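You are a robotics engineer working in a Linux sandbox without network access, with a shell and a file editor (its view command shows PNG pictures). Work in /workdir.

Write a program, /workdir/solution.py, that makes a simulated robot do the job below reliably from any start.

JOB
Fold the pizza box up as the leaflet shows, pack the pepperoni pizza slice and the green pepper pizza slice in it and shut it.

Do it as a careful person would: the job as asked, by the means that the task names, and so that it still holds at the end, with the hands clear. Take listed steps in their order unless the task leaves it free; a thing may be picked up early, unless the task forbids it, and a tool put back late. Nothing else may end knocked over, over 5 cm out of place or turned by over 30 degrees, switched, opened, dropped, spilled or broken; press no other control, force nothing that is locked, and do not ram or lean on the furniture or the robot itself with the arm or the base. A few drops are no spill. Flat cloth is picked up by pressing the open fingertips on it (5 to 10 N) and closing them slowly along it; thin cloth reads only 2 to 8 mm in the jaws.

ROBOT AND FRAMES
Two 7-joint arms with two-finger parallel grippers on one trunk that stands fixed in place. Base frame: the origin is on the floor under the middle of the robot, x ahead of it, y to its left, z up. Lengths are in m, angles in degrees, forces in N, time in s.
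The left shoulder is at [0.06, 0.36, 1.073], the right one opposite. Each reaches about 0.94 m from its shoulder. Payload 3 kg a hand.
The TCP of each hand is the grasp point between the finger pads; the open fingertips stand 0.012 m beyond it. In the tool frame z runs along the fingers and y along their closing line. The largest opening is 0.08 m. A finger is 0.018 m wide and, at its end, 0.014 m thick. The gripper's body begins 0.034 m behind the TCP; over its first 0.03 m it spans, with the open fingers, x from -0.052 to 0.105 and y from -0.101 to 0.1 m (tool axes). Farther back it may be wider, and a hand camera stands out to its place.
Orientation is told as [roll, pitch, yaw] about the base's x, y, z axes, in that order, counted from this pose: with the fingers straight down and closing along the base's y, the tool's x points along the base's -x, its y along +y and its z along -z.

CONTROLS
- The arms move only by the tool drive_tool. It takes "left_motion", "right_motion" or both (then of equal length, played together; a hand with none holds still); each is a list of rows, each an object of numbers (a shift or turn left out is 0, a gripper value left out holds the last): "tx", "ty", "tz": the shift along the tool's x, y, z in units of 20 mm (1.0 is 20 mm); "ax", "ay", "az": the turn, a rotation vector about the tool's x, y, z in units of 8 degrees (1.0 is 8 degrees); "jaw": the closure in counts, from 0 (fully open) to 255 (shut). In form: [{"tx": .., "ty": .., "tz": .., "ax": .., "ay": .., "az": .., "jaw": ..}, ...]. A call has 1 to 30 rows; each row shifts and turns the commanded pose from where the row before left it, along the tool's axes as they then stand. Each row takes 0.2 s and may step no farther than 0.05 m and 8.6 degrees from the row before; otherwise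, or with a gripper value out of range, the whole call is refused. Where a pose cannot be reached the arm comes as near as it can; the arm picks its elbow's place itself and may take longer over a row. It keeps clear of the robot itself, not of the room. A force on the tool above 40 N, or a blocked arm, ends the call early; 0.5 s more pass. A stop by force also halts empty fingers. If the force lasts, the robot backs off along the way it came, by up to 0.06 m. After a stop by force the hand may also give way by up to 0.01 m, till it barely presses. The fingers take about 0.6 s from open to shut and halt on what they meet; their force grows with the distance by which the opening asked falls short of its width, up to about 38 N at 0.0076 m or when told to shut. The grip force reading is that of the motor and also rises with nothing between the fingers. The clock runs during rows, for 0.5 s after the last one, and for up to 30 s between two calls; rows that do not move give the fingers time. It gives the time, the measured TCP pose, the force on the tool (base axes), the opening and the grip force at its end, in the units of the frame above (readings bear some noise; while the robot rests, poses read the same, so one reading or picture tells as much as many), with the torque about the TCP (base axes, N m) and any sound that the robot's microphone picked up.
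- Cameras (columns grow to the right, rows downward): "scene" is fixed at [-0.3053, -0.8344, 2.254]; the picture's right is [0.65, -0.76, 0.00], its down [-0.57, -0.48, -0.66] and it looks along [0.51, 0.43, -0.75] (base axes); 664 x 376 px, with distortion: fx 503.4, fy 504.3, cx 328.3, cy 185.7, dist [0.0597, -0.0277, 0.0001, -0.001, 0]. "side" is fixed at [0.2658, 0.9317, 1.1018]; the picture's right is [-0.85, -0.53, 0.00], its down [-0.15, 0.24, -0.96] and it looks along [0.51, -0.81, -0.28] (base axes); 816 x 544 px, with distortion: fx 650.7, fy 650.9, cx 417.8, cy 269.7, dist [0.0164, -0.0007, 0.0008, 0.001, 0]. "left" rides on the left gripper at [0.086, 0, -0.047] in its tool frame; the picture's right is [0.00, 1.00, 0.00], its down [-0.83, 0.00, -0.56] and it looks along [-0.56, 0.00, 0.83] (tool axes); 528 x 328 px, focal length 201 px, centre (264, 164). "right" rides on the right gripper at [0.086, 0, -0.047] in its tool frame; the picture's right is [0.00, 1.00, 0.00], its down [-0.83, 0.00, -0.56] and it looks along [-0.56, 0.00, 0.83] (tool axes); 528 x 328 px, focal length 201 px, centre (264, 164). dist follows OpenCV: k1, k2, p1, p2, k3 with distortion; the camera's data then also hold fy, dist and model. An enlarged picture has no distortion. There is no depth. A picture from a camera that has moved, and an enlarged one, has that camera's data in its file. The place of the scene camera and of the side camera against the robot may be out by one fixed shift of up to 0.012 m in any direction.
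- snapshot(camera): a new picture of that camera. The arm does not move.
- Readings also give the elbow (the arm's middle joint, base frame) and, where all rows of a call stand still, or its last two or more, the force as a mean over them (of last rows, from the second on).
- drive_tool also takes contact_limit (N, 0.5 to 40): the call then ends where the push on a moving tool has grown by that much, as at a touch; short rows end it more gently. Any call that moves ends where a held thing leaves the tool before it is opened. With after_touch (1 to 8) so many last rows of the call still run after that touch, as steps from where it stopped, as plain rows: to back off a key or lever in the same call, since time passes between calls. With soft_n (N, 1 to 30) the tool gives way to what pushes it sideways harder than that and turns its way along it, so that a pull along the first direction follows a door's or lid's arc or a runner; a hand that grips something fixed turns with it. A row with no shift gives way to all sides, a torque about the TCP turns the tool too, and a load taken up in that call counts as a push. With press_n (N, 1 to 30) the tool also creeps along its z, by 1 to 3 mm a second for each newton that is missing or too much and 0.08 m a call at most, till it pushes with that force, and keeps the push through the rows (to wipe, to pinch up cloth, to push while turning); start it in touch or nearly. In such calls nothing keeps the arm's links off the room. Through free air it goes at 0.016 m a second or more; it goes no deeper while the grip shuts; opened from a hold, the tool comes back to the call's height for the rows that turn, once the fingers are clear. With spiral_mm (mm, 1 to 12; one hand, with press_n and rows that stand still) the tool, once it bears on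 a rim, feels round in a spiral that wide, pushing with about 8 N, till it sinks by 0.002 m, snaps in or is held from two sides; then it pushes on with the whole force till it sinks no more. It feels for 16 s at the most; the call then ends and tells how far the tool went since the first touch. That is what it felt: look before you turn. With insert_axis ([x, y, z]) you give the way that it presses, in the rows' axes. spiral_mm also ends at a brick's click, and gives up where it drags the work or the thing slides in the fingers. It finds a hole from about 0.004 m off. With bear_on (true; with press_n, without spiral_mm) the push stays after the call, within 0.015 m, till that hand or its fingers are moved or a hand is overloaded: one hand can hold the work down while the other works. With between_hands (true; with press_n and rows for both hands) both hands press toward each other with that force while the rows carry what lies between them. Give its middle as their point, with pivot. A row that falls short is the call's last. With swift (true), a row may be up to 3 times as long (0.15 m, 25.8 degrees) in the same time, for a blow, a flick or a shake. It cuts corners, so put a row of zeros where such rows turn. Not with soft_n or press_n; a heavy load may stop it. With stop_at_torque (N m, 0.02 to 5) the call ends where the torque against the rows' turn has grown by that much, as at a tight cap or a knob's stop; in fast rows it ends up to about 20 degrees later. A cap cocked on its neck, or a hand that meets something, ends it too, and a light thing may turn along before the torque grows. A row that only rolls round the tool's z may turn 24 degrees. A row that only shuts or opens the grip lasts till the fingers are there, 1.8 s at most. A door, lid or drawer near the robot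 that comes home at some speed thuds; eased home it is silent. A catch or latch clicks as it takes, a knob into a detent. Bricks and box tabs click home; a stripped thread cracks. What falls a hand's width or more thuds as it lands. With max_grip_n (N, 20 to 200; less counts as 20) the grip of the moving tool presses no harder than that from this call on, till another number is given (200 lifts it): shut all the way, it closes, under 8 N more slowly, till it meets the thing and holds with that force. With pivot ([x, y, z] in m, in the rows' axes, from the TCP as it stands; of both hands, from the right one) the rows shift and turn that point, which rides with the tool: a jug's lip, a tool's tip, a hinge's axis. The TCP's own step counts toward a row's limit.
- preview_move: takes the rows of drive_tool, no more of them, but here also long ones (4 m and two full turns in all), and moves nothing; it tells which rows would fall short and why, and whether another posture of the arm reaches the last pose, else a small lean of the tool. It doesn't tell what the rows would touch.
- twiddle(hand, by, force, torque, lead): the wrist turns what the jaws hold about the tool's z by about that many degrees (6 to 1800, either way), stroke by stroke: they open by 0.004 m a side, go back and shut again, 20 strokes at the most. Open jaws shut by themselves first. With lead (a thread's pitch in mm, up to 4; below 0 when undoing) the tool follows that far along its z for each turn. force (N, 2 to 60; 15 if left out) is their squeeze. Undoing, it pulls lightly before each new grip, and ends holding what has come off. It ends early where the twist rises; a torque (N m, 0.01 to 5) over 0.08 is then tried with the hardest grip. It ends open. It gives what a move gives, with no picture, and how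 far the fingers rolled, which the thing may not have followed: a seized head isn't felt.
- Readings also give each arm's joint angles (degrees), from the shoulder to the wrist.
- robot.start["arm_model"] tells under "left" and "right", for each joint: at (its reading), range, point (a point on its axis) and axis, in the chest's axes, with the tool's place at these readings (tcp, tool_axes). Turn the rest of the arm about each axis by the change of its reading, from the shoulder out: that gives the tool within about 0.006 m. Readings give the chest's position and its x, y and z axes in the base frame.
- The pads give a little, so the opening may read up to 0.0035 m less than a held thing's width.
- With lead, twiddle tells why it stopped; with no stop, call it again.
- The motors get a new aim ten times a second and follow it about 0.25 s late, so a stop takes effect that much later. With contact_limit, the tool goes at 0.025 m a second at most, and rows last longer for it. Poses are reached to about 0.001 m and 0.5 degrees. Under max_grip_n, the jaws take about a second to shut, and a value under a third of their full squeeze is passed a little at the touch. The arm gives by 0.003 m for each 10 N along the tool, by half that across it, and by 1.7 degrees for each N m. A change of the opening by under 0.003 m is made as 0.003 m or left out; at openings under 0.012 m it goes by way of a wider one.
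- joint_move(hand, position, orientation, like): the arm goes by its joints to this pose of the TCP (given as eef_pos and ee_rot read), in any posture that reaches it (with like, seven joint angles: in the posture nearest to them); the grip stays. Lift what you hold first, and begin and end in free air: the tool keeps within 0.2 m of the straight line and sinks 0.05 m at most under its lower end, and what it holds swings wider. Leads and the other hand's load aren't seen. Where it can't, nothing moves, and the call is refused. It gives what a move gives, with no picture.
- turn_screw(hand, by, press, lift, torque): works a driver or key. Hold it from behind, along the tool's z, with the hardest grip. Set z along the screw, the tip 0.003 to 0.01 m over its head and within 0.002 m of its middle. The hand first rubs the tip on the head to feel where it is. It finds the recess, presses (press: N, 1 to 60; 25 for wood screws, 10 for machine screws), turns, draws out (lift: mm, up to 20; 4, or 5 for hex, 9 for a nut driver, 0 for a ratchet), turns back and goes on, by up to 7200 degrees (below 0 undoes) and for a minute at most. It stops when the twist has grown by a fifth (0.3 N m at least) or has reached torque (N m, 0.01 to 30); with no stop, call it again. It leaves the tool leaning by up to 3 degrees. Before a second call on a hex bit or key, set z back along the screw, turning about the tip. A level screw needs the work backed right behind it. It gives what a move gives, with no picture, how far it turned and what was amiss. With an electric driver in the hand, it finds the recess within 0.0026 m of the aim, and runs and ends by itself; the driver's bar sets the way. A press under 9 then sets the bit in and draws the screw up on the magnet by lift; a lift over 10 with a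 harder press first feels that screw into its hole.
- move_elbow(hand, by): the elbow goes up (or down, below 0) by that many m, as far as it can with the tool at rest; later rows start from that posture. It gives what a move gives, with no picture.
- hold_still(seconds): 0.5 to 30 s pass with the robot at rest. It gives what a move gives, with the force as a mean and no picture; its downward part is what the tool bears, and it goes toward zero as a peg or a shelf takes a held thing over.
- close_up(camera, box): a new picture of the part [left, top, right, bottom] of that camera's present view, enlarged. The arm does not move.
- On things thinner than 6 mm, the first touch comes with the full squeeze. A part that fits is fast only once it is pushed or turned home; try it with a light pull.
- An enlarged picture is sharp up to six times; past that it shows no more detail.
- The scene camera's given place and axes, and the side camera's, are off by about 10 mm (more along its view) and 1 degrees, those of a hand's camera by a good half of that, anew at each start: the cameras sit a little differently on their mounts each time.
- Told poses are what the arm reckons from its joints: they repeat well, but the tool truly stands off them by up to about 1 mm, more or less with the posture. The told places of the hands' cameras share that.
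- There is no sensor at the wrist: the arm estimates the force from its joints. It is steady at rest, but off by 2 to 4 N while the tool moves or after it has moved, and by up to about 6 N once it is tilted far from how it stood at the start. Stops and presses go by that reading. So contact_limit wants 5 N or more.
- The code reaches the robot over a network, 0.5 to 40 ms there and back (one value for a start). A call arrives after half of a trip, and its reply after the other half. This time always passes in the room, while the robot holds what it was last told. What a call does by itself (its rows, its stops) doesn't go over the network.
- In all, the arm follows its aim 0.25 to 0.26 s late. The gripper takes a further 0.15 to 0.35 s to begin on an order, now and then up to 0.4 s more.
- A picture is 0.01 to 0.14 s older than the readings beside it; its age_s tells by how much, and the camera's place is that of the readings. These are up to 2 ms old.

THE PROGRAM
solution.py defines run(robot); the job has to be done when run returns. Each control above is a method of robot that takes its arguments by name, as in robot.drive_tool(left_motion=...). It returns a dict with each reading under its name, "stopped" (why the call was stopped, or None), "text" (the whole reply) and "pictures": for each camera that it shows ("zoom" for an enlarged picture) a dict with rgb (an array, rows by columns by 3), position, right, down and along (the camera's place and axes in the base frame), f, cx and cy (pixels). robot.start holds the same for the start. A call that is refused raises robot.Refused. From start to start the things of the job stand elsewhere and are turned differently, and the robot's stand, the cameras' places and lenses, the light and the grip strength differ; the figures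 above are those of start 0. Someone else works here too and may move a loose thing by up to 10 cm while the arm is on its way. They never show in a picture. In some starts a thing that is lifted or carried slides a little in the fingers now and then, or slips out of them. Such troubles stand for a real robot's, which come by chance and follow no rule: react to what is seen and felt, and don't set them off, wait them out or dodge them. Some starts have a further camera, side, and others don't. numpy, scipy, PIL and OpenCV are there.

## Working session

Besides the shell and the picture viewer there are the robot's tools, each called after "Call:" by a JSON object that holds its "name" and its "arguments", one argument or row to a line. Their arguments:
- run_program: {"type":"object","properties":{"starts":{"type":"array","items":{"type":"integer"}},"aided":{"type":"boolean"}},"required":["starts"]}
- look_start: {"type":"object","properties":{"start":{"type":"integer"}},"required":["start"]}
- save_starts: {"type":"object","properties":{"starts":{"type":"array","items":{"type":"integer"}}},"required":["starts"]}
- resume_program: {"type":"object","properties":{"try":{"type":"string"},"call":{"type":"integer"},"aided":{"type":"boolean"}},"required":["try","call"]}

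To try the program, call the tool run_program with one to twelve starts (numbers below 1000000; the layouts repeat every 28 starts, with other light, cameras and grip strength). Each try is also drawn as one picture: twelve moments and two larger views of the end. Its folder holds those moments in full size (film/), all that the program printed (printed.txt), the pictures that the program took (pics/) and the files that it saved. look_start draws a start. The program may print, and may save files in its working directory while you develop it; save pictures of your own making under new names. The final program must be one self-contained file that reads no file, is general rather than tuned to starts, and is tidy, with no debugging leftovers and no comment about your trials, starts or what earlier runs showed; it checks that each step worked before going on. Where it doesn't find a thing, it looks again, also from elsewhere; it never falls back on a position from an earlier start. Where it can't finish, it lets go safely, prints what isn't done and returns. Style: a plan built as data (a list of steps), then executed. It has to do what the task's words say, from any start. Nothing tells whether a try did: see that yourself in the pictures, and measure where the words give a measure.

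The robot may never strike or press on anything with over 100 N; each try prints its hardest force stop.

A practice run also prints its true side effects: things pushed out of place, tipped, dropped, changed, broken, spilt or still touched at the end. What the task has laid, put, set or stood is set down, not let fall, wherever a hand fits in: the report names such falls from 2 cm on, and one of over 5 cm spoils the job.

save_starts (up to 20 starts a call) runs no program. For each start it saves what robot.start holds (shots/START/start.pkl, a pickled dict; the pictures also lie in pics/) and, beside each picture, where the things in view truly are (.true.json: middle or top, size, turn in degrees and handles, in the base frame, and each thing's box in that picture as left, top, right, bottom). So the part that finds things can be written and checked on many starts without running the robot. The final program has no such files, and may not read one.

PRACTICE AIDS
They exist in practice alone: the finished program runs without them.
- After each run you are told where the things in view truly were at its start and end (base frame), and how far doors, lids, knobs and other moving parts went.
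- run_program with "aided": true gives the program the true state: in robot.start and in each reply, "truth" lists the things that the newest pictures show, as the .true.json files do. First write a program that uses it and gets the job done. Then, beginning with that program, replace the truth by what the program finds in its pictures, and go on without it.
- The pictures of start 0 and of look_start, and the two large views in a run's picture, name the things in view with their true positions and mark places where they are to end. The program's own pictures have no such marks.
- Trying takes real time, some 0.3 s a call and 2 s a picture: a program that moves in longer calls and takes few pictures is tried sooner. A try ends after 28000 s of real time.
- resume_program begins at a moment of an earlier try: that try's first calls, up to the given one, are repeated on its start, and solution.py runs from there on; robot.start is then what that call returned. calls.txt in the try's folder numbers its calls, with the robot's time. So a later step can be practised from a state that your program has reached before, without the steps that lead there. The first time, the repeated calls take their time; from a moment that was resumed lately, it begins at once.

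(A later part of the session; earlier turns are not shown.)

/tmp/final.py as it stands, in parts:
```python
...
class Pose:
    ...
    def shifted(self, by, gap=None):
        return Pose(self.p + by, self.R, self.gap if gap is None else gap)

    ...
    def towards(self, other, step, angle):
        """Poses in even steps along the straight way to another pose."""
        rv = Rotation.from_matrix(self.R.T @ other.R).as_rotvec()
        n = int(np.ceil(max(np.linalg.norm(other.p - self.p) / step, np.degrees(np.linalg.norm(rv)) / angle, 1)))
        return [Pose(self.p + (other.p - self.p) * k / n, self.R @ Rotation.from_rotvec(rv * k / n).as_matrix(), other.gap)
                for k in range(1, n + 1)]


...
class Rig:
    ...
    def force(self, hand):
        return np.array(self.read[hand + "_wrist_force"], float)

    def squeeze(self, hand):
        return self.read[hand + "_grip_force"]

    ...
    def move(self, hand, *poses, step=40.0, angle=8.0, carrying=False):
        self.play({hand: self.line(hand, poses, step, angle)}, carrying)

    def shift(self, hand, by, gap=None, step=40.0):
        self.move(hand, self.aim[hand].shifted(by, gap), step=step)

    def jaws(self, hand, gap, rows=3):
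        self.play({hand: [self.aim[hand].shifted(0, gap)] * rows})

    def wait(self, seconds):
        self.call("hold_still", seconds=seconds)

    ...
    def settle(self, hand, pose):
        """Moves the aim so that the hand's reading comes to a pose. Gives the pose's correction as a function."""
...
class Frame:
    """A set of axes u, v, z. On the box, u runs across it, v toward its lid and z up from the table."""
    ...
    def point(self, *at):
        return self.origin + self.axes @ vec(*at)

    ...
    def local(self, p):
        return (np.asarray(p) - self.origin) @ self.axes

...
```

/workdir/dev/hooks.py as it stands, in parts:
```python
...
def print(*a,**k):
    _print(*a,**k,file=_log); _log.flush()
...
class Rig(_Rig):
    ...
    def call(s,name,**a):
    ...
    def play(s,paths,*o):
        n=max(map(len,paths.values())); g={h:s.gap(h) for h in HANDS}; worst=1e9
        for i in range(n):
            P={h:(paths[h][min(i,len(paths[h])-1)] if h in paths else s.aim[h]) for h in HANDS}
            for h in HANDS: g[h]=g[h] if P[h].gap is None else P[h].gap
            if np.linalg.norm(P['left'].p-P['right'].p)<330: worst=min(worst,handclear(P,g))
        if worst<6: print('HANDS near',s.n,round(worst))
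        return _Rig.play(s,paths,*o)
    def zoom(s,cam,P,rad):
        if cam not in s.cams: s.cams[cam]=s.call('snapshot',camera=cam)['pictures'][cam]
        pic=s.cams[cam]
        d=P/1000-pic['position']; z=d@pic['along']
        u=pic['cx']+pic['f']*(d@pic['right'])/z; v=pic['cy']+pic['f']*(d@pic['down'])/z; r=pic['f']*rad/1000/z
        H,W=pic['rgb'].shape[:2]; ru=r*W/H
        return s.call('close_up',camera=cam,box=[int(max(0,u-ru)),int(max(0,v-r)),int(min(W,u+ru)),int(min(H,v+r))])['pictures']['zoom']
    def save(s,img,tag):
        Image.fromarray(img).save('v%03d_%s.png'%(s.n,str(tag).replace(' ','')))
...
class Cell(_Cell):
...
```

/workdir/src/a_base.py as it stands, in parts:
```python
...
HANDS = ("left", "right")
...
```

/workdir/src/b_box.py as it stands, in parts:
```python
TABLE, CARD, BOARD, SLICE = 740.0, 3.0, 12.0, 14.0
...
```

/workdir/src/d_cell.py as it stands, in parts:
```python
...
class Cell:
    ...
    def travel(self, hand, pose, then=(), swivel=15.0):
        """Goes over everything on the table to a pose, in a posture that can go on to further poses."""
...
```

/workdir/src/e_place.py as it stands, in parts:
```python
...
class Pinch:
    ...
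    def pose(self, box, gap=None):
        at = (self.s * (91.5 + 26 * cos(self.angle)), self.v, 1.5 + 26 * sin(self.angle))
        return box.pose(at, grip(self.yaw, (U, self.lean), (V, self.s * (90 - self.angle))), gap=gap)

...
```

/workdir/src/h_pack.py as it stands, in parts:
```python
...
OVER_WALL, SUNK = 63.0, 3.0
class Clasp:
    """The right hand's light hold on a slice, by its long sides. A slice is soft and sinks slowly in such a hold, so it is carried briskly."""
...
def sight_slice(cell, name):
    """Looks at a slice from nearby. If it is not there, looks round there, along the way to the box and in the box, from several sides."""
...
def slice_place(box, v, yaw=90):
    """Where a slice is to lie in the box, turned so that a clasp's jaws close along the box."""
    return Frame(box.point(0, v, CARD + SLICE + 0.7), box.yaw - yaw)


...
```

View /workdir/runs/097_start80/film.png

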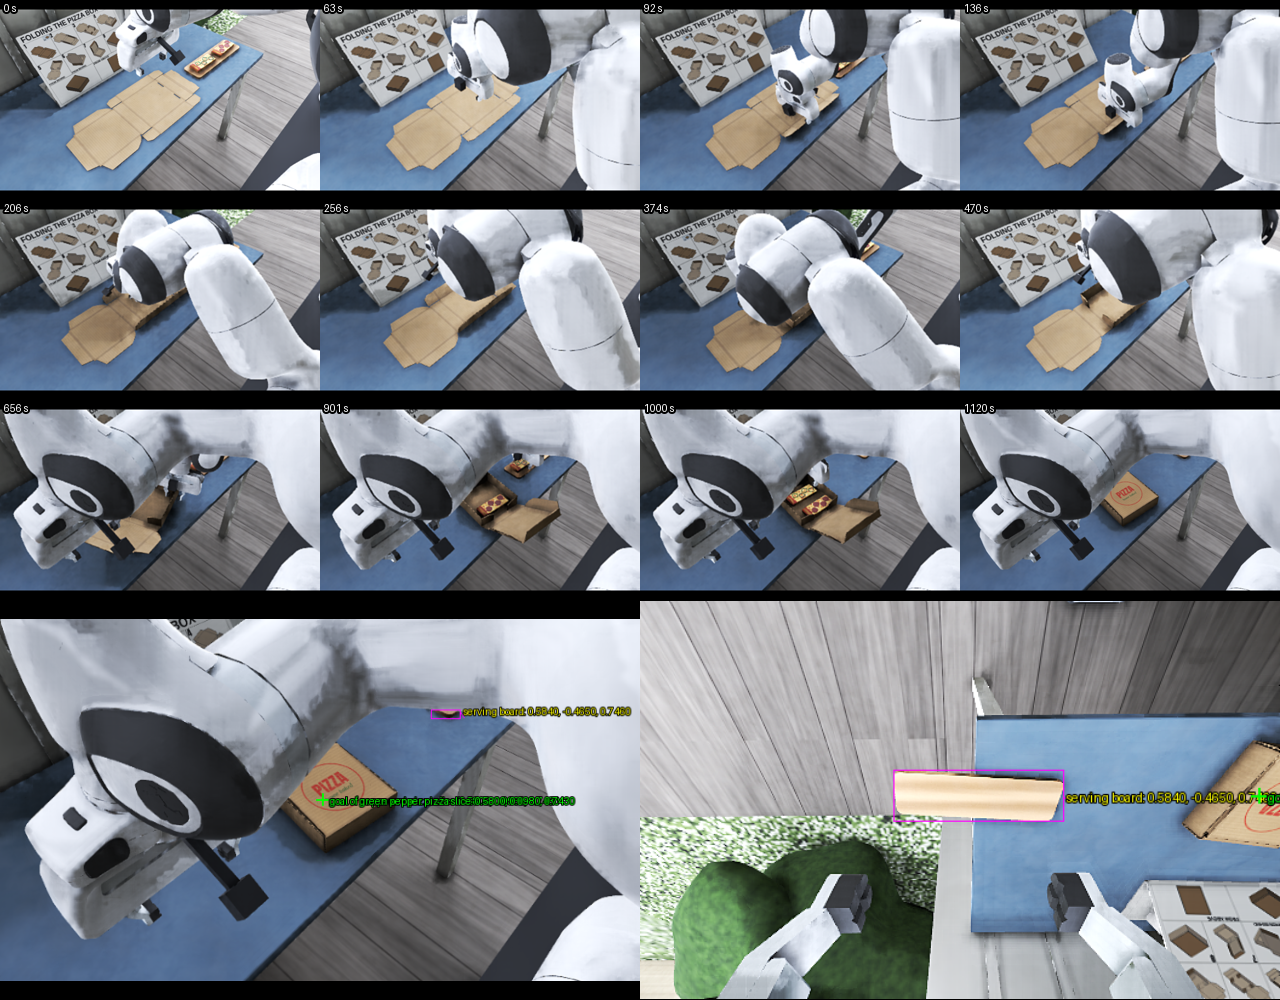

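```bash
cd /workdir && sed -n 436,456p runs/097_start80/calls.txt; cat dev/mk.sh; grep -n "44[0-9]" runs/097_start80/log.txt | cut -c1-300; cat > dev/x80.py <<'E'
def run(robot):
    cell=Cell(robot); rig=cell.rig
    rig.aim={h:rig.pose(h) for h in HANDS}
    print(robot.start['text'][:1500])
    print(cell.box.local(rig.pose('right').p), rig.read['right_joint angles'])
    for cam in ('right','scene','side'):
        try:
            if cam=='right': rig.save(rig.call('snapshot',camera=cam)['pictures'][cam]['rgb'],cam)
            else: rig.save(rig.zoom(cam,cell.box.point(-40,0,40),260)['rgb'],cam)
        except Exception as e: print(cam,e)
    print({k:(t['centre'],t.get('yaw')) for k,t in rig.T.items() if 'slice' in k or 'board' in k or k=='pizza box'})
E
dev/mk.sh dev/x80.py runs/097_start80/state427.b64
```

```text
436 899.2 s drive_tool
437 900.6 s drive_tool
438 901.3 s drive_tool
439 902.2 s drive_tool
440 903.9 s drive_tool
441 905.3 s drive_tool
442 906.6 s drive_tool
443 907.9 s drive_tool
444 912.0 s drive_tool
445 912.8 s drive_tool
446 915.9 s drive_tool
447 917.0 s drive_tool
448 917.7 s drive_tool
449 919.3 s drive_tool
450 920.8 s drive_tool
451 923.1 s drive_tool
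452 925.8 s joint_move
453 927.3 s drive_tool
454 929.7 s joint_move
455 929.7 s snapshot
456 936.4 s joint_move
#!/bin/bash
# mk.sh driver.py [statefile]
cd /workdir; { cat src/[a-y]_*.py dev/armmodel.txt
if [ -n "$2" ]; then echo "STATE='$(cat $2)'; N0=$((10#$(basename $2 .b64 | tr -d a-z))); AIDED=True"; else echo "STATE=None; N0=0; AIDED=False"; fi
cat dev/hooks.py $1; } > solution.py; python3 -m py_compile solution.py
76:STOP 444 drive_tool stopped in row 17 (right hand): the force on the tool passed [(array([-2., -1.,  6.]), 51.6)]
```

Call:
{"name": "resume_program", "arguments": {
  "try": "097_start80",
  "call": 444,
  "aided": true
}}

```text
start 80: the program ran to its end; ended at 912 s after 5 calls; force stops 1, the hardest at 47 N; side effects: pizza box left side is still touched; pepper slice is still touched; picture: runs/098_start80/film.png
truly, at the start (base frame, m): pizza box middle [0.616, 0.134, 0.741], turned -3.0 degrees; pepperoni pizza slice middle [0.591, -0.345, 0.761], turned 0.0 degrees; pizza box inside top [0.616, 0.136, 0.743], turned -3.0 degrees; green pepper pizza slice middle [0.598, -0.185, 0.761], turned -5.0 degrees; pizza box left back ear middle [0.507, 0.26, 0.741], turned to 0.0 degrees (shut 90.0, open 0.0); pizza box left side middle [0.501, 0.14, 0.741], turned to 0.0 degrees (shut 90.0, open 0.0); pizza box back wall middle [0.622, 0.254, 0.741], turned to -0.0 degrees (shut 90.0, open 0.0); serving board middle [0.595, -0.265, 0.746], turned -3.0 degrees; pizza box left lid wing middle [0.522, 0.378, 0.741], turned to 0.0 degrees (shut 90.0, open 0.0); pizza box lid middle [0.628, 0.37, 0.741], turned to 0.0 degrees (shut 90.0, open 0.0); pizza box left front ear middle [0.495, 0.017, 0.741], turned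 to -0.0 degrees (shut 90.0, open 0.0); pizza box right back ear middle [0.737, 0.248, 0.741], turned to 0.0 degrees (shut 90.0, open 0.0); pizza box front wall middle [0.61, 0.013, 0.741], turned to -0.0 degrees (shut 90.0, open 0.0); pizza box right side middle [0.732, 0.128, 0.741], turned to 0.0 degrees (shut 90.0, open 0.0); pizza box wall top middle [0.609, -0.014, 0.741], turned to -0.0 degrees (shut 90.0, open 0.0); pizza box inner wall middle [0.607, -0.041, 0.741], turned to 0.0 degrees (shut 90.0, open 0.0)
truly, at the end (base frame, m): pizza box middle [0.562, 0.172, 0.741], turned 96.0 degrees; pepperoni pizza slice middle [0.517, 0.163, 0.752], turned 6.0 degrees; pizza box inside top [0.561, 0.172, 0.743], turned 96.0 degrees; green pepper pizza slice middle [0.607, 0.04, 0.779], turned -6.0 degrees; pizza box left side middle [0.571, 0.081, 0.766], turned to 91.4 degrees (shut 90.0, open 0.0); pizza box left front ear middle [0.661, 0.12, 0.765], turned to 89.6 degrees (shut 90.0, open 0.0); pizza box wall top middle [0.655, 0.181, 0.79], turned to 80.0 degrees (shut 90.0, open 0.0); pizza box inner wall middle [0.651, 0.181, 0.767], turned to 99.0 degrees (shut 90.0, open 0.0); pizza box front wall middle [0.658, 0.182, 0.766], turned to 89.5 degrees (shut 90.0, open 0.0); pizza box left back ear middle [0.475, 0.099, 0.765], turned to 87.5 degrees (shut 90.0, open 0.0); pizza box right front ear middle [0.649, 0.243, 0.766], turned to 89.6 degrees (shut 90.0, open 0.0); pizza box right side middle [0.553, 0.263, 0.766], turned to 89.9 degrees (shut 90.0, open 0.0); pizza box back wall middle [0.446, 0.16, 0.755], turned to 33.5 degrees (shut 90.0, open 0.0); pizza box right back ear middle [0.461, 0.227, 0.765], turned to 85.2 degrees (shut 90.0, open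 0.0); pizza box left lid wing middle [0.365, 0.054, 0.832], turned to 57.5 degrees (shut 90.0, open 0.0); pizza box lid middle [0.349, 0.15, 0.817], turned to -1.3 degrees (shut 90.0, open 0.0)
truly, parts that move: pizza box left back ear turns from 90 (shut) to 0 (open) degrees: 0 at the start, -6.5 to 145.7 on the way, 87.5 at the end; pizza box left side turns from 90 (shut) to 0 (open) degrees: 0 at the start, 0 to 137.7 on the way, 91.4 at the end; pizza box back wall turns from 90 (shut) to 0 (open) degrees: -0 at the start, -0.2 to 90.6 on the way, 33.5 at the end; pizza box left lid wing turns from 90 (shut) to 0 (open) degrees: 0 at the start, -0.1 to 99.2 on the way, 57.5 at the end; pizza box lid turns from 90 (shut) to 0 (open) degrees: 0 at the start, -1.7 to 4.2 on the way, -1.3 at the end; pizza box left front ear turns from 90 (shut) to 0 (open) degrees: -0 at the start, -6.5 to 146 on the way, 89.6 at the end; pizza box right back ear turns from 90 (shut) to 0 (open) degrees: 0 at the start, -17.1 to 142.3 on the way, 85.2 at the end; pizza box front wall turns from 90 (shut) to 0 (open) degrees: -0 at the start, -0.1 to 90.7 on the way, 89.5 at the end
```

```bash
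cd /workdir && cat runs/098_start80/log.txt | cut -c1-700; ls runs/098_start80/*.png; python3 - <<'E'
from PIL import Image
import glob
fs=sorted(glob.glob('/workdir/runs/098_start80/v*.png'))
ims=[Image.open(f) for f in fs]; ims=[i.resize((600,int(600*i.height/i.width))) for i in ims]
W=Image.new('RGB',(600*len(ims),420))
for k,i in enumerate(ims): W.paste(i,(600*k,0))
W.save('/workdir/dev/a.png')
E
```

```text
clock: 912.0
left_eef_pos: [0.4001, 0.4997, 1.1004]
left_ee_rot: [-0.3, 0.0, 0.2]
left_wrist_force: [1.2, -0.9, 1.5]
left_torque: [-0.22, 0.21, 0.26]
left_grip_width: 0.0796
left_grip_force: 0.1
left_joint angles: [-1.2, -35.4, -18.7, 146.3, -11.3, 68.2, -12.1]
left_elbow: [-0.06, 0.384, 1.3758]
right_eef_pos: [0.6153, 0.1005, 0.8]
right_ee_rot: [-1.8, 0.0, 81.2]
right_wrist_force: [-2.5, -0.6, 5.9]
right_torque: [0.16, 0.01, -0.01]
right_grip_width: 0.0516
right_grip_force: 2.2
right_joint angles: [17.8, 54.9, 28.5, 82.4, -32.5, 49.7, -24.2]
right_elbow: [0.3341, -0.2309, 1.195]
right joints allow a turn about the tool's z of: [180.0, -190.0]
chest position: [0.0001, -0.0004, 1.0731]
chest axes: [[1.0, 0.0, -0.0001], [0.0, 1.0, 0.0002], [0.0001, -0.0002, 1.0]]
stops so far: 1, the hardest at 47 N
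stopped in row 17 (right hand): the force on the tool passed its limit at 47 N (the readings are from after the stop); the commanded pose is now the measured one
[  3.9 -32.7  60. ] [17.8, 54.9, 28.5, 82.4, -32.5, 49.7, -24.2]
{'pizza box': ([0.562, 0.172, 0.741], 96.0), 'pepperoni pizza slice': ([0.517, 0.163, 0.752], 6.0), 'green pepper pizza slice': ([0.607, 0.04, 0.779], -6.0)}
runs/098_start80/film.png
runs/098_start80/v428_right.png
runs/098_start80/v430_scene.png
runs/098_start80/v432_side.png
```

View /workdir/dev/a.png

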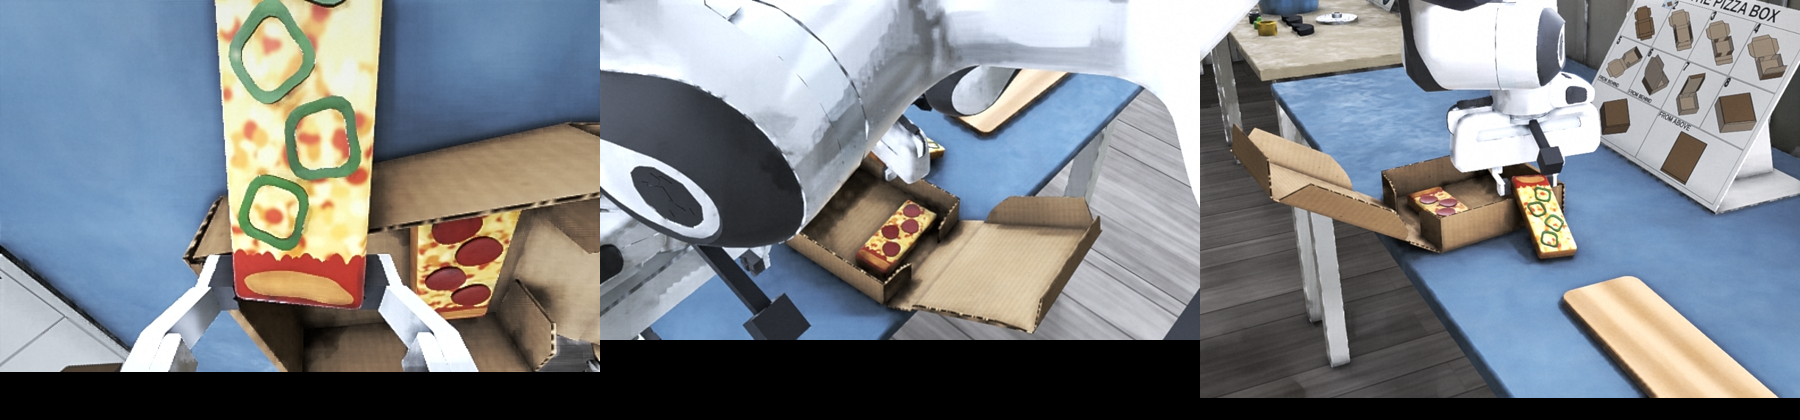

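```bash
cd /workdir && cat src/b_box.py; grep -h "^SLICE" runs/09[5-7]*/log.txt | grep err | python3 -c "
import sys,re,numpy as np
R=[]
for l in sys.stdin:
    e=[float(x) for x in re.search(r'err \[(.*?)\]',l).group(1).split()]
    yaw=float(re.search(r'\] (\S+) ',l).group(1))
    R.append([yaw,*e,'pepperoni' in l])
R=np.array(R); print(len(R)); print(np.abs(R[:,1:5]).mean(0), np.abs(R[:,1:5]).max(0))
"; for f in runs/09[5-7]*/log.txt; do echo $(basename $(dirname $f)) $(sed -n '/STATE.*pack one/,/STATE.*swing/p' $f | grep "^STOP" | sed 's/.*in row \([0-9]*\).*), \([0-9.]*\))\]/r\1:\2/') $(grep PLACED $f | tr -d 'PLACED'); done; ls dev | tr '\n' ' '
```

```text
TABLE, CARD, BOARD, SLICE = 740.0, 3.0, 12.0, 14.0

# The flat blank in the box's axes. Each panel: its parent, a point on its crease, the way it extends, its outline.
def mirrored(half):
    return half + [(-u, v) for u, v in reversed(half)]


PANELS = {
    "base": (None, (0, 0), None, mirrored([(91.5, -96.5), (91.5, 96.5)])),
    "front wall": ("base", (0, -96.5), -V, mirrored([(93, -96.5), (93, -144.5)])),
    "wall top": ("front wall", (0, -144.5), -V, mirrored([(89, -144.5), (89, -151.3)])),
    "inner wall": ("wall top", (0, -151.3), -V,
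                   mirrored([(89, -151.3), (86, -198), (66, -198), (64, -200.8), (32, -200.8), (30, -198)])),
    "back wall": ("base", (0, 96.5), V, mirrored([(93, 96.5), (93, 144.7)])),
    "lid": ("back wall", (0, 144.7), V, mirrored([(87, 144.7), (87, 327.7)])),
    "flap": ("lid", (0, 327.7), V, mirrored([(82, 327.7), (70.3, 366.8)])),
}
for SIGN, NAME in ((-1, "left"), (1, "right")):
    for PART, PARENT, CREASE, WAY, OUTLINE in (
            ("side", "base", (91.5, 0), SIGN * U, [(91.5, -93.2), (139.5, -93.2), (139.5, 93.2), (91.5, 93.2)]),
            ("front ear", NAME + " side", (115, -93.2), -V, [(95, -93.2), (137.5, -93.2), (137.5, -133.5), (127.8, -153.5), (95, -153.5)]),
            ("back ear", NAME + " side", (115, 93.2), V, [(95, 93.2), (137.5, 93.2), (137.5, 128.2), (127.6, 148.2), (95, 148.2)]),
            ("wing", "lid", (87, 240), SIGN * U, [(87, 148), (97, 153), (106, 160), (114, 170), (121, 182), (126.7, 195), (126.7, 304.7), (87, 320)])):
        PANELS[NAME + " " + PART] = (PARENT, (SIGN * CREASE[0], CREASE[1]), WAY, [(SIGN * u, v) for u, v in OUTLINE])


def panel(box, name, folds):
    """The axes that carry the flat blank's coordinates of a panel to where it stands with these folds."""
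    parent, crease, way, _ = PANELS[name]
    if parent is None:
        return box
    return panel(box, parent, folds).turned(vec(*crease, 1.5), np.cross(way, Z), folds.get(name, 0.0))


def panels(box, folds):
    frames = {None: box}
    for name, (parent, crease, way, _) in PANELS.items():
        frames[name] = frames[parent].turned(vec(*crease, 1.5), vec(way[1], -way[0], 0), folds[name]) if folds.get(name) else frames[parent]
    del frames[None]
    return frames
237
[1.1021097  2.13797468 5.         0.47679325] [4.2 6.7 5.  1.5]
095_start1 r1:51.5 r21:51.1 r3:51.1 [2.3 1.4 0.5] [0.1 0.6 0.5]
095_start12 r4:50.7 [0. 2. 0.3] [1.2 0.4 0.3]
095_start14 r4:51.2 r4:51.8 [2.6 0.1 0.2] [1. 0.5 1.3]
095_start15 r8:52.0 [1.8 1. 0.6] [1. 0.4 0.6]
095_start17 r4:51.2 [3. 1.6 0.3] [0.7 0.5 0.3]
095_start18 r4:51.1 r4:51.1 [3.1 0. 0.6] [0.6 1. 0.8]
095_start2 r4:50.0 r4:51.4 [0.9 1.5 0.3] [0.7 1. 0.2]
095_start20 r4:50.6 [0.3 0. 0.1] [0.8 0.5 0. ]
095_start22 r4:51.2 [0.5 0.6 0.4] [0.8 3. 0.3]
095_start6 r4:51.2 r4:51.5 [2.9 2.6 0.2] [1.3 0.4 0.2]
095_start8 r4:50.4 [1.2 0.9 0.1] [0.6 0.4 0.2]
095_start9 r4:51.3 [0.9 0.7 0.4] [0.1 1.6 0.4]
096_start28 r4:51.2 r4:51.4 [0.8 2.5 1. ] [0.9 0.5 0.5]
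096_start31 r4:50.8 [0. 1. 0.1] [0.3 0.5 0.2]
096_start32 r4:51.2 r4:50.2 r4:51.5 [0.6 1. 0.3] [2.2 1.4 0.3]
096_start33 r7:51.3 [2.9 0.1 0. ] [0.7 1. 0.1]
096_start37 r4:51.5 r4:51.2 [1.8 0.5 0.4] [0.4 0.5 0.5]
096_start39 [0.5 1.5 0.4]
096_start40 [0.9 0. 0.2] [2. 0.5 0.3]
096_start44 r4:51.4 [1.8 0. 0.4] [3. 0.5 0.6]
096_start52 r8:51.7 r4:51.3 [2.9 1.4 1. ] [0.7 0.5 0.7]
096_start53 r4:51.0 [1.3 1.1 0.6] [0.1 0.6 0.5]
096_start54 [3.4 0. 0.1] [0.2 0.5 0.1]
096_start55 [0.5 0.5 0.8] [0.1 0.5 0.7]
097_start56 r4:51.4 [0.1 1. 0. ] [0.2 0. 0.1]
097_start61 r20:51.5 r4:51.4 [3.5 1.5 0.3] [0.2 0.6 0.2]
097_start63 r4:51.2 r3:47.9 r4:51.2 [0.1 0.5 0.1] [0.4 1.6 0.1]
097_start65 [0.7 0.5 0.2] [1.3 1.5 0.3]
097_start67 r4:51.2 [1.8 0.9 0. ] [2.3 0.4 0. ]
097_start68 [1.5 0. 1.2] [0.3 0.5 0.2]
097_start70 r4:50.2 r3:50.6 [3.5 0.1 1.1] [0.2 1.6 0.3]
097_start72 r4:51.7 [3.1 0.9 0.9] [0.2 1.5 0.6]
097_start75 r4:50.4 r4:51.1 [0.3 1.5 0.5] [0.6 1.5 1. ]
097_start77 r4:51.3 r4:51.3 r3:61.2 r4:51.3 [3. 1.6 0.3] [0.3 1.5 0.3]
097_start80 r22:51.4 r17:51.6 r4:51.3 r4:48.1 [2.2 1.4 0. ] [1.4 1. 0.4]
097_start82 r4:51.2 r4:51.2 [1.5 1.5 0. ] [1.8 1.5 0.3]
a.png an11.py an12.py armmodel.txt b.png e1.py e10.py e11.py e12.py e13.py e14.py e15.py e16.py e17.py e18.py e19.py e2.py e20.py e21.py e22.py e23.py e24.py e25.py e3.py e30.py e31.py e32.py e33.py e34.py e35.py e36.py e37.py e38.py e39.py e4.py e40.py e41.py e42.py e43.py e44.py e45.py e46.py e47.py e5.py e6.py e7.py e8.py e9.py final.py fitc.py full.py head.txt hooks.py last.sh lay.py layouts.py lib0.py lib1.py mk.sh offl.py ops.py ops2.py p1.py p2.py p3.py p4.py p5.py q1.py q2.py q3.py q4.py q5.py q6.py q7.py q8.py rect.py shots.py sub.py sum.sh summ.py t2.py t3.py t_ik.py tile.py v1.py v10.py v2.py v3.py v4.py v5.py v6.py v7.py v8.py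 v9.py vs.py w1.py x80.py 
```

```bash
cd /workdir && cat > dev/x81.py <<'E'
def run(robot):
    cell=Cell(robot); rig=cell.rig; hand='right'; name='green pepper'
    where=sight_slice(cell,name)
    print(rig.T[name+' pizza slice'])
    def truth():
        pic=rig.call('snapshot',camera=hand)['pictures'][hand]
        t=rig.T[name+' pizza slice']; return Frame(1000*np.array(t['centre'])+5*Z,t['yaw']),pic
    c=Clasp(90)
    cell.travel(hand,c.pose(where,70,70),[c.pose(where)])
    for last,along in ((51.3,4),(51.3,0),(51.3,-4),(49.8,4),(49.8,0),(49.8,-4)):
        T,_=truth(); c=Clasp(90,along)
        rig.move(hand,c.pose(T,25,70),step=20); rig.move(hand,c.pose(T,4),step=6)
        rig.move(hand, rig.settle(hand, c.pose(T, 3))(c.pose(T)), step=2)
        out=[]
        for gap in (62,last+6.7,last+3.4,last):
            rig.jaws(hand,gap,4); out.append('%.1f/%.1f'%(rig.gap(hand),rig.squeeze(hand)))
        T0,pic=truth(); p0=rig.pose(hand).p; ims=[pic['rgb']]; t0=rig.read['clock']
        low=rig.aim[hand]
        rig.move(hand,low.shifted(8*Z),low.shifted(22*Z),step=7)
        for k in range(3):
            T1,pic=truth(); ims.append(pic['rgb'])
            out.append('t%.1f %s %.1f'%(rig.read['clock']-t0,T0.local(T1.origin-(rig.pose(hand).p-p0)),rig.squeeze(hand)))
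            if k<2: rig.wait(1.5)
        print(last,along,' '.join(out))
        rig.save(np.hstack(ims),'g')
        rig.move(hand,low.shifted(4*Z),step=5); rig.jaws(hand,62,4); rig.shift(hand,60*Z,70,step=20)
E
dev/mk.sh dev/x81.py runs/097_start80/state427.b64
```

```text
(no output)
```

Call:
{"name": "resume_program", "arguments": {
  "try": "097_start80",
  "call": 427,
  "aided": true
}}

```text
start 80: the program ran to its end; ended at 1024 s after 131 calls; force stops 0; side effects: none; picture: runs/099_start80/film.png
truly, at the start (base frame, m): pizza box middle [0.616, 0.134, 0.741], turned -3.0 degrees; pepperoni pizza slice middle [0.591, -0.345, 0.761], turned 0.0 degrees; pizza box inside top [0.616, 0.136, 0.743], turned -3.0 degrees; green pepper pizza slice middle [0.598, -0.185, 0.761], turned -5.0 degrees; pizza box left back ear middle [0.507, 0.26, 0.741], turned to 0.0 degrees (shut 90.0, open 0.0); pizza box left side middle [0.501, 0.14, 0.741], turned to 0.0 degrees (shut 90.0, open 0.0); pizza box back wall middle [0.622, 0.254, 0.741], turned to -0.0 degrees (shut 90.0, open 0.0); serving board middle [0.595, -0.265, 0.746], turned -3.0 degrees; pizza box left lid wing middle [0.522, 0.378, 0.741], turned to 0.0 degrees (shut 90.0, open 0.0); pizza box lid middle [0.628, 0.37, 0.741], turned to 0.0 degrees (shut 90.0, open 0.0); pizza box left front ear middle [0.495, 0.017, 0.741], turned to -0.0 degrees (shut 90.0, open 0.0); pizza box right back ear middle [0.737, 0.248, 0.741], turned to 0.0 degrees (shut 90.0, open 0.0); pizza box front wall middle [0.61, 0.013, 0.741], turned to -0.0 degrees (shut 90.0, open 0.0); pizza box right side middle [0.732, 0.128, 0.741], turned to 0.0 degrees (shut 90.0, open 0.0); pizza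 box wall top middle [0.609, -0.014, 0.741], turned to -0.0 degrees (shut 90.0, open 0.0); pizza box inner wall middle [0.607, -0.041, 0.741], turned to 0.0 degrees (shut 90.0, open 0.0)
truly, at the end (base frame, m): pizza box middle [0.581, 0.101, 0.741], turned 81.0 degrees; pepperoni pizza slice middle [0.535, 0.105, 0.752], turned -9.0 degrees; pizza box inside top [0.58, 0.102, 0.743], turned 81.0 degrees; green pepper pizza slice middle [0.599, -0.185, 0.761], turned -5.0 degrees; serving board middle [0.595, -0.265, 0.746], turned -3.0 degrees; pizza box left side middle [0.567, 0.011, 0.766], turned to 89.9 degrees (shut 90.0, open 0.0); pizza box left front ear middle [0.664, 0.025, 0.766], turned to 89.6 degrees (shut 90.0, open 0.0); pizza box left back ear middle [0.477, 0.052, 0.766], turned to 85.3 degrees (shut 90.0, open 0.0); pizza box wall top middle [0.674, 0.087, 0.79], turned to 80.1 degrees (shut 90.0, open 0.0); pizza box inner wall middle [0.67, 0.087, 0.767], turned to 99.0 degrees (shut 90.0, open 0.0); pizza box front wall middle [0.677, 0.086, 0.766], turned to 89.5 degrees (shut 90.0, open 0.0); pizza box left lid wing middle [0.361, 0.038, 0.832], turned to 57.5 degrees (shut 90.0, open 0.0); pizza box back wall middle [0.466, 0.12, 0.755], turned to 33.4 degrees (shut 90.0, open 0.0); pizza box right front ear middle [0.683, 0.148, 0.766], turned to 89.6 degrees (shut 90.0, open 0.0); pizza box right lid wing middle [0.391, 0.23, 0.832], turned to 57.4 degrees (shut 90.0, open 0.0); pizza box right side middle [0.596, 0.192, 0.766], turned to 89.9 degrees (shut 90.0, open 0.0)
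truly, parts that move: pizza box left back ear turns from 90 (shut) to 0 (open) degrees: 0 at the start, -6.5 to 145.7 on the way, 85.3 at the end; pizza box left side turns from 90 (shut) to 0 (open) degrees: 0 at the start, 0 to 137.7 on the way, 89.9 at the end; pizza box back wall turns from 90 (shut) to 0 (open) degrees: -0 at the start, -0.2 to 90.6 on the way, 33.4 at the end; pizza box left lid wing turns from 90 (shut) to 0 (open) degrees: 0 at the start, -0.1 to 99.2 on the way, 57.5 at the end; pizza box lid turns from 90 (shut) to 0 (open) degrees: 0 at the start, -1.7 to 4.2 on the way, -0.8 at the end; pizza box left front ear turns from 90 (shut) to 0 (open) degrees: -0 at the start, -6.5 to 146 on the way, 89.6 at the end; pizza box right back ear turns from 90 (shut) to 0 (open) degrees: 0 at the start, -17.1 to 142.3 on the way, 85.2 at the end; pizza box front wall turns from 90 (shut) to 0 (open) degrees: -0 at the start, -0.1 to 90.7 on the way, 89.5 at the end
```

```bash
cd /workdir && cat runs/099_start80/log.txt | cut -c1-400; python3 - <<'E'
from PIL import Image
import glob
fs=sorted(glob.glob('/workdir/runs/099_start80/v*.png'))
ims=[Image.open(f) for f in fs]; ims=[i.resize((i.width*5//8,i.height*5//8)) for i in ims]
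W=Image.new('RGB',(ims[0].width,ims[0].height*len(ims)))
for k,i in enumerate(ims): W.paste(i,(0,i.height*k))
W.save('/workdir/dev/a.png')
E
```

```text
SLICE green pepper [ 600.6 -184.   766. ] -4.499999999999997 0.67 err [2.5 1.2 5.  0.5]
{'name': 'green pepper pizza slice', 'centre': [0.598, -0.185, 0.761], 'size': [0.054, 0.13, 0.018], 'yaw': -5.0, 'tilt': 0, 'foot_top_z': [0.752, 0.77], 'n': 431}
STOP 443 drive_tool stopped in row 4 (right hand): the held thing left the tool; [(array([-0.,  0.,  3.]), 49.0)]
51.3 4 61.6/0.0 57.6/0.0 54.6/0.0 52.4/2.6 t1.4 [-0.2 -0.6 -0.4] 3.0 t3.4 [-0.2 -0.7 -1.3] 4.0 t5.5 [-0.2 -0.7 -2.3] 3.2
STOP 464 drive_tool stopped in row 4 (right hand): the held thing left the tool; [(array([-2., -2.,  2.]), 51.2)]
51.3 0 62.4/0.2 58.3/0.1 54.4/0.0 51.2/2.1 t1.3 [ 0.1 -0.3 -0.2] 2.2 t3.4 [ 0.1  0.4 -1.2] 3.1 t5.4 [ 0.1  0.4 -2.2] 3.6
51.3 -4 62.2/0.0 58.3/0.1 54.3/0.0 52.2/3.3 t1.4 [ 0.4 -0.2 -0.3] 3.0 t3.4 [ 0.3 -0.3 -1.2] 2.8 t5.5 [ 0.3 -0.3 -2.2] 3.6
STOP 504 drive_tool stopped in row 4 (right hand): the held thing left the tool; [(array([ 1., -1.,  4.]), 49.3)]
49.8 4 62.2/0.0 56.3/0.0 53.9/1.2 49.6/2.5 t1.4 [-0.4 -0.5 -0.9] 3.0 t3.4 [-0.2 -0.6 -1.6] 4.1 t5.5 [-0.2 -0.6 -2.6] 3.2
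STOP 525 drive_tool stopped in row 3 (right hand): the held thing left the tool; [(array([-0., -0.,  2.]), 49.3)]
49.8 0 61.8/0.0 56.9/0.1 53.2/1.1 49.2/2.6 t1.3 [ 0.7 -0.5  0.2] 1.9 t3.4 [0.3 0.1 0.5] 1.6 t5.4 [0.3 0.1 0.5] 1.9
STOP 546 drive_tool stopped in row 4 (right hand): the held thing left the tool; [(array([-1., -2.,  1.]), 49.6)]
49.8 -4 61.9/0.1 56.9/0.1 53.1/0.9 49.6/1.4 t1.4 [ 0.2 -0.3 -0.3] 1.2 t3.4 [ 0.1 -0.5 -0.4] 1.4 t5.5 [ 0.1 -0.4 -0.4] 2.0
```

View /workdir/dev/a.png

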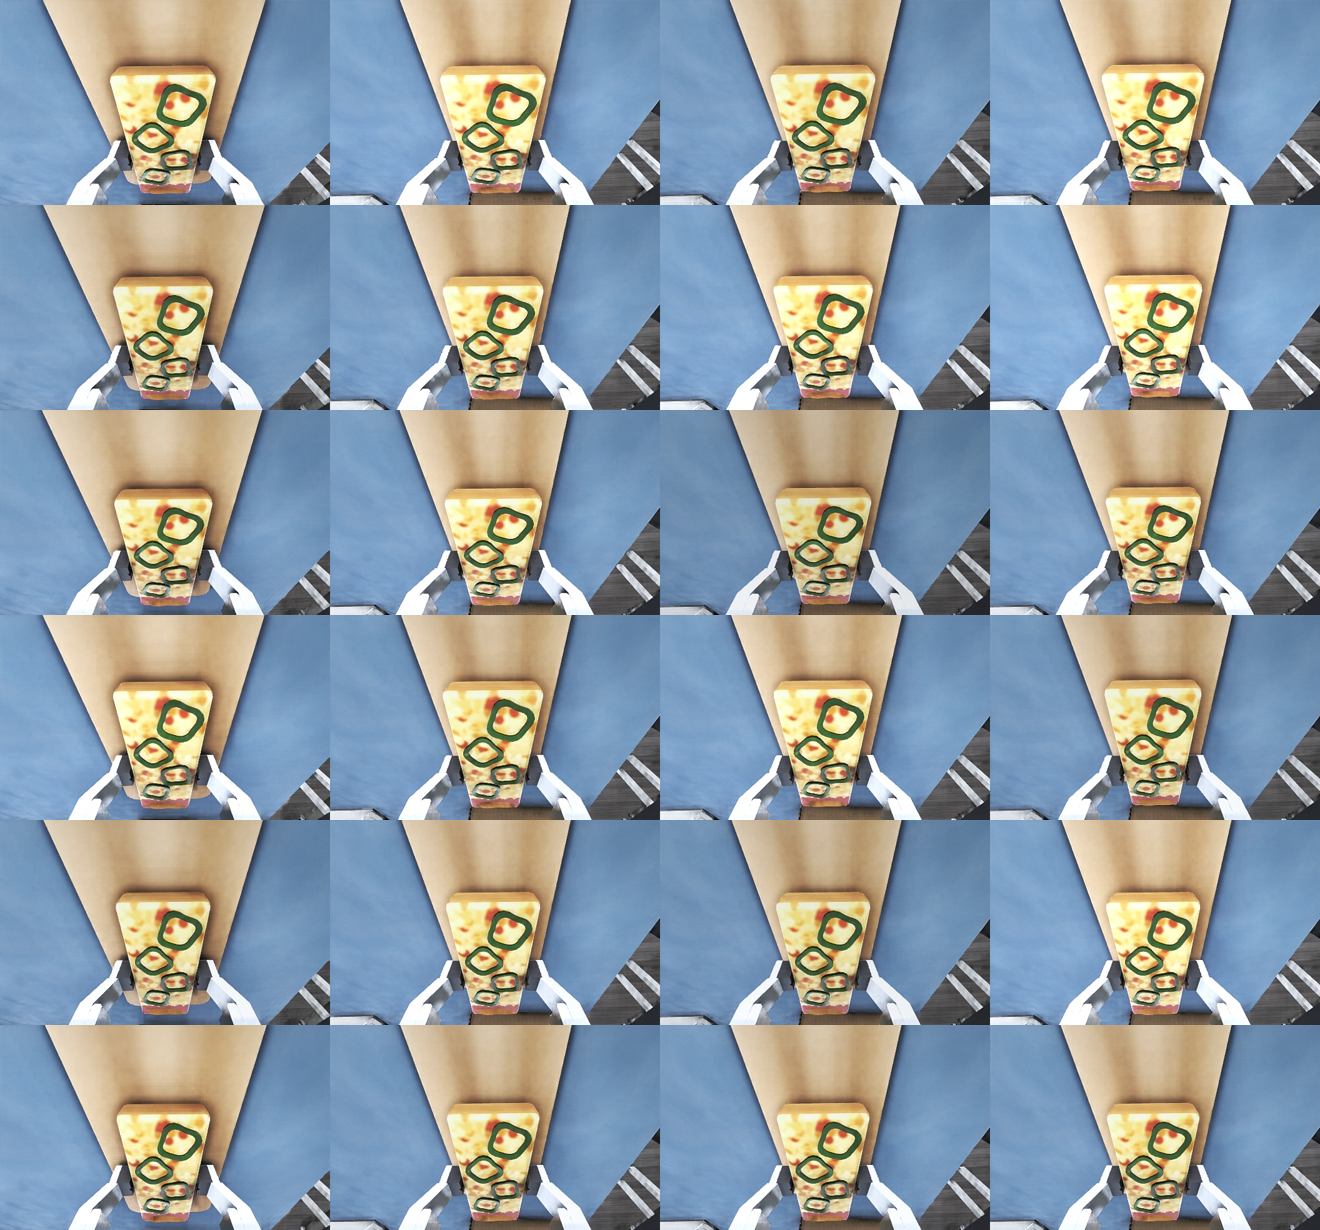

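```bash
cd /workdir && cat > dev/x82.py <<'E'
def run(robot):
    cell=Cell(robot); rig=cell.rig; hand='right'; name='green pepper'
    rig.aim={h:rig.pose(h) for h in HANDS}
    c=Clasp(90); c.rest=Frame((598.5,-180.7,766),-4.5); goal=slice_place(cell.box,-31,90)
    aim=rig.aim[hand]
    off, up, over = aim.shifted(8 * Z), *(c.pose(each, TABLE + OVER_WALL + SLICE - each.origin[2]) for each in (c.rest, goal))
    path = aim.towards(off, 4, 8) + off.towards(up, 18, 8) + up.towards(over, 35, 8) + [over] + over.towards(c.pose(goal, 18), 16, 8)
    print(len(path),[p.p.round().tolist() for p in path])
    ims=[]
    def look(tag):
        ims.append(rig.call('snapshot',camera=hand)['pictures'][hand]['rgb']); t=rig.T[name+' pizza slice']
        print(tag,rig.pose(hand).p,1000*np.array(t['centre'])-rig.pose(hand).p,t['tilt'],t['foot_top_z'],rig.gap(hand),rig.squeeze(hand),rig.force(hand))
    look(0)
    for a,b in ((0,5),(5,8),(8,10),(10,12)):
        rig.play({hand:path[a:b]}); look(b)
    rig.save(np.hstack(ims),'g')
E
dev/mk.sh dev/x82.py runs/097_start80/state427.b64
```

```text
(no output)
```

Call:
{"name": "resume_program", "arguments": {
  "try": "097_start80",
  "call": 443,
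  "aided": true
}}

```text
start 80: the program ran to its end; ended at 914 s after 9 calls; force stops 0; side effects: pepper slice is still touched; picture: runs/100_start80/film.png
truly, at the start (base frame, m): pizza box middle [0.616, 0.134, 0.741], turned -3.0 degrees; pepperoni pizza slice middle [0.591, -0.345, 0.761], turned 0.0 degrees; pizza box inside top [0.616, 0.136, 0.743], turned -3.0 degrees; green pepper pizza slice middle [0.598, -0.185, 0.761], turned -5.0 degrees; pizza box left back ear middle [0.507, 0.26, 0.741], turned to 0.0 degrees (shut 90.0, open 0.0); pizza box left side middle [0.501, 0.14, 0.741], turned to 0.0 degrees (shut 90.0, open 0.0); pizza box back wall middle [0.622, 0.254, 0.741], turned to -0.0 degrees (shut 90.0, open 0.0); serving board middle [0.595, -0.265, 0.746], turned -3.0 degrees; pizza box left lid wing middle [0.522, 0.378, 0.741], turned to 0.0 degrees (shut 90.0, open 0.0); pizza box lid middle [0.628, 0.37, 0.741], turned to 0.0 degrees (shut 90.0, open 0.0); pizza box left front ear middle [0.495, 0.017, 0.741], turned to -0.0 degrees (shut 90.0, open 0.0); pizza box right back ear middle [0.737, 0.248, 0.741], turned to 0.0 degrees (shut 90.0, open 0.0); pizza box front wall middle [0.61, 0.013, 0.741], turned to -0.0 degrees (shut 90.0, open 0.0); pizza box right side middle [0.732, 0.128, 0.741], turned to 0.0 degrees (shut 90.0, open 0.0); pizza box wall top middle [0.609, -0.014, 0.741], turned to -0.0 degrees (shut 90.0, open 0.0); pizza box inner wall middle [0.607, -0.041, 0.741], turned to 0.0 degrees (shut 90.0, open 0.0)
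truly, at the end (base frame, m): pizza box middle [0.581, 0.101, 0.741], turned 81.0 degrees; pepperoni pizza slice middle [0.535, 0.105, 0.752], turned -9.0 degrees; pizza box inside top [0.58, 0.102, 0.743], turned 81.0 degrees; green pepper pizza slice middle [0.612, 0.057, 0.803], turned -8.0 degrees; pizza box wall top middle [0.674, 0.087, 0.79], turned to 80.1 degrees (shut 90.0, open 0.0); pizza box inner wall middle [0.67, 0.087, 0.767], turned to 99.0 degrees (shut 90.0, open 0.0); pizza box left side middle [0.567, 0.011, 0.766], turned to 89.9 degrees (shut 90.0, open 0.0); pizza box front wall middle [0.677, 0.086, 0.766], turned to 89.5 degrees (shut 90.0, open 0.0); pizza box right side middle [0.596, 0.192, 0.766], turned to 89.9 degrees (shut 90.0, open 0.0); pizza box left back ear middle [0.477, 0.052, 0.766], turned to 85.3 degrees (shut 90.0, open 0.0); pizza box back wall middle [0.466, 0.12, 0.755], turned to 33.4 degrees (shut 90.0, open 0.0); pizza box right back ear middle [0.497, 0.18, 0.765], turned to 85.2 degrees (shut 90.0, open 0.0); pizza box lid middle [0.37, 0.135, 0.817], turned to -0.8 degrees (shut 90.0, open 0.0); pizza box left lid wing middle [0.361, 0.038, 0.832], turned to 57.5 degrees (shut 90.0, open 0.0); pizza box right lid wing middle [0.391, 0.23, 0.832], turned to 57.4 degrees (shut 90.0, open 0.0); pizza box lid flap middle [0.297, 0.146, 0.886], turned to 65.6 degrees (shut 90.0, open 0.0)
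truly, parts that move: pizza box left back ear turns from 90 (shut) to 0 (open) degrees: 0 at the start, 0 to 85.3 on the way, 85.3 at the end; pizza box left side turns from 90 (shut) to 0 (open) degrees: 0 at the start, 0 to 89.9 on the way, 89.9 at the end; pizza box back wall turns from 90 (shut) to 0 (open) degrees: -0 at the start, -0 to 33.4 on the way, 33.4 at the end; pizza box left lid wing turns from 90 (shut) to 0 (open) degrees: 0 at the start, 0 to 57.5 on the way, 57.5 at the end; pizza box lid turns from 90 (shut) to 0 (open) degrees: 0 at the start, -0.8 to 0 on the way, -0.8 at the end; pizza box left front ear turns from 90 (shut) to 0 (open) degrees: -0 at the start, -0 to 89.6 on the way, 89.6 at the end; pizza box right back ear turns from 90 (shut) to 0 (open) degrees: 0 at the start, 0 to 85.2 on the way, 85.2 at the end; pizza box front wall turns from 90 (shut) to 0 (open) degrees: -0 at the start, -0 to 89.5 on the way, 89.5 at the end
```

```bash
cd /workdir && cat runs/100_start80/log.txt | cut -c1-700
```

```text
17 [[598.0, -180.0, 770.0], [598.0, -180.0, 774.0], [598.0, -180.0, 789.0], [598.0, -180.0, 803.0], [598.0, -181.0, 817.0], [600.0, -146.0, 817.0], [602.0, -111.0, 817.0], [604.0, -77.0, 817.0], [606.0, -42.0, 817.0], [608.0, -7.0, 817.0], [609.0, 28.0, 817.0], [611.0, 62.0, 817.0], [613.0, 97.0, 817.0], [613.0, 97.0, 817.0], [613.0, 97.0, 803.0], [613.0, 97.0, 789.0], [613.0, 97.0, 776.0]]
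0 [ 598.1 -180.   766.4] [-0.1 -5.  -5.4] 0 [0.752, 0.771] 48.9 2.0 [ 0.7 -1.1  2. ]
5 [ 598.3 -180.9  816.3] [ -0.3  -5.1 -14.3] 0 [0.793, 0.812] 51.7 2.6 [-0.4 -1.4 -3.8]
8 [604.6 -76.5 817.7] [ -0.6  -4.5 -14.7] 0 [0.793, 0.813] 51.3 0.9 [-1.7 -4.3 -2. ]
10 [608.1  -7.8 817.2] [ -0.1  -4.2 -15.2] 0 [0.792, 0.812] 51.2 0.8 [ 0.6 -1.9 -1.3]
12 [612.4  61.4 818. ] [ -0.4  -4.4 -15. ] 0 [0.793, 0.812] 51.2 1.2 [-0.7 -1.9 -1.2]
```

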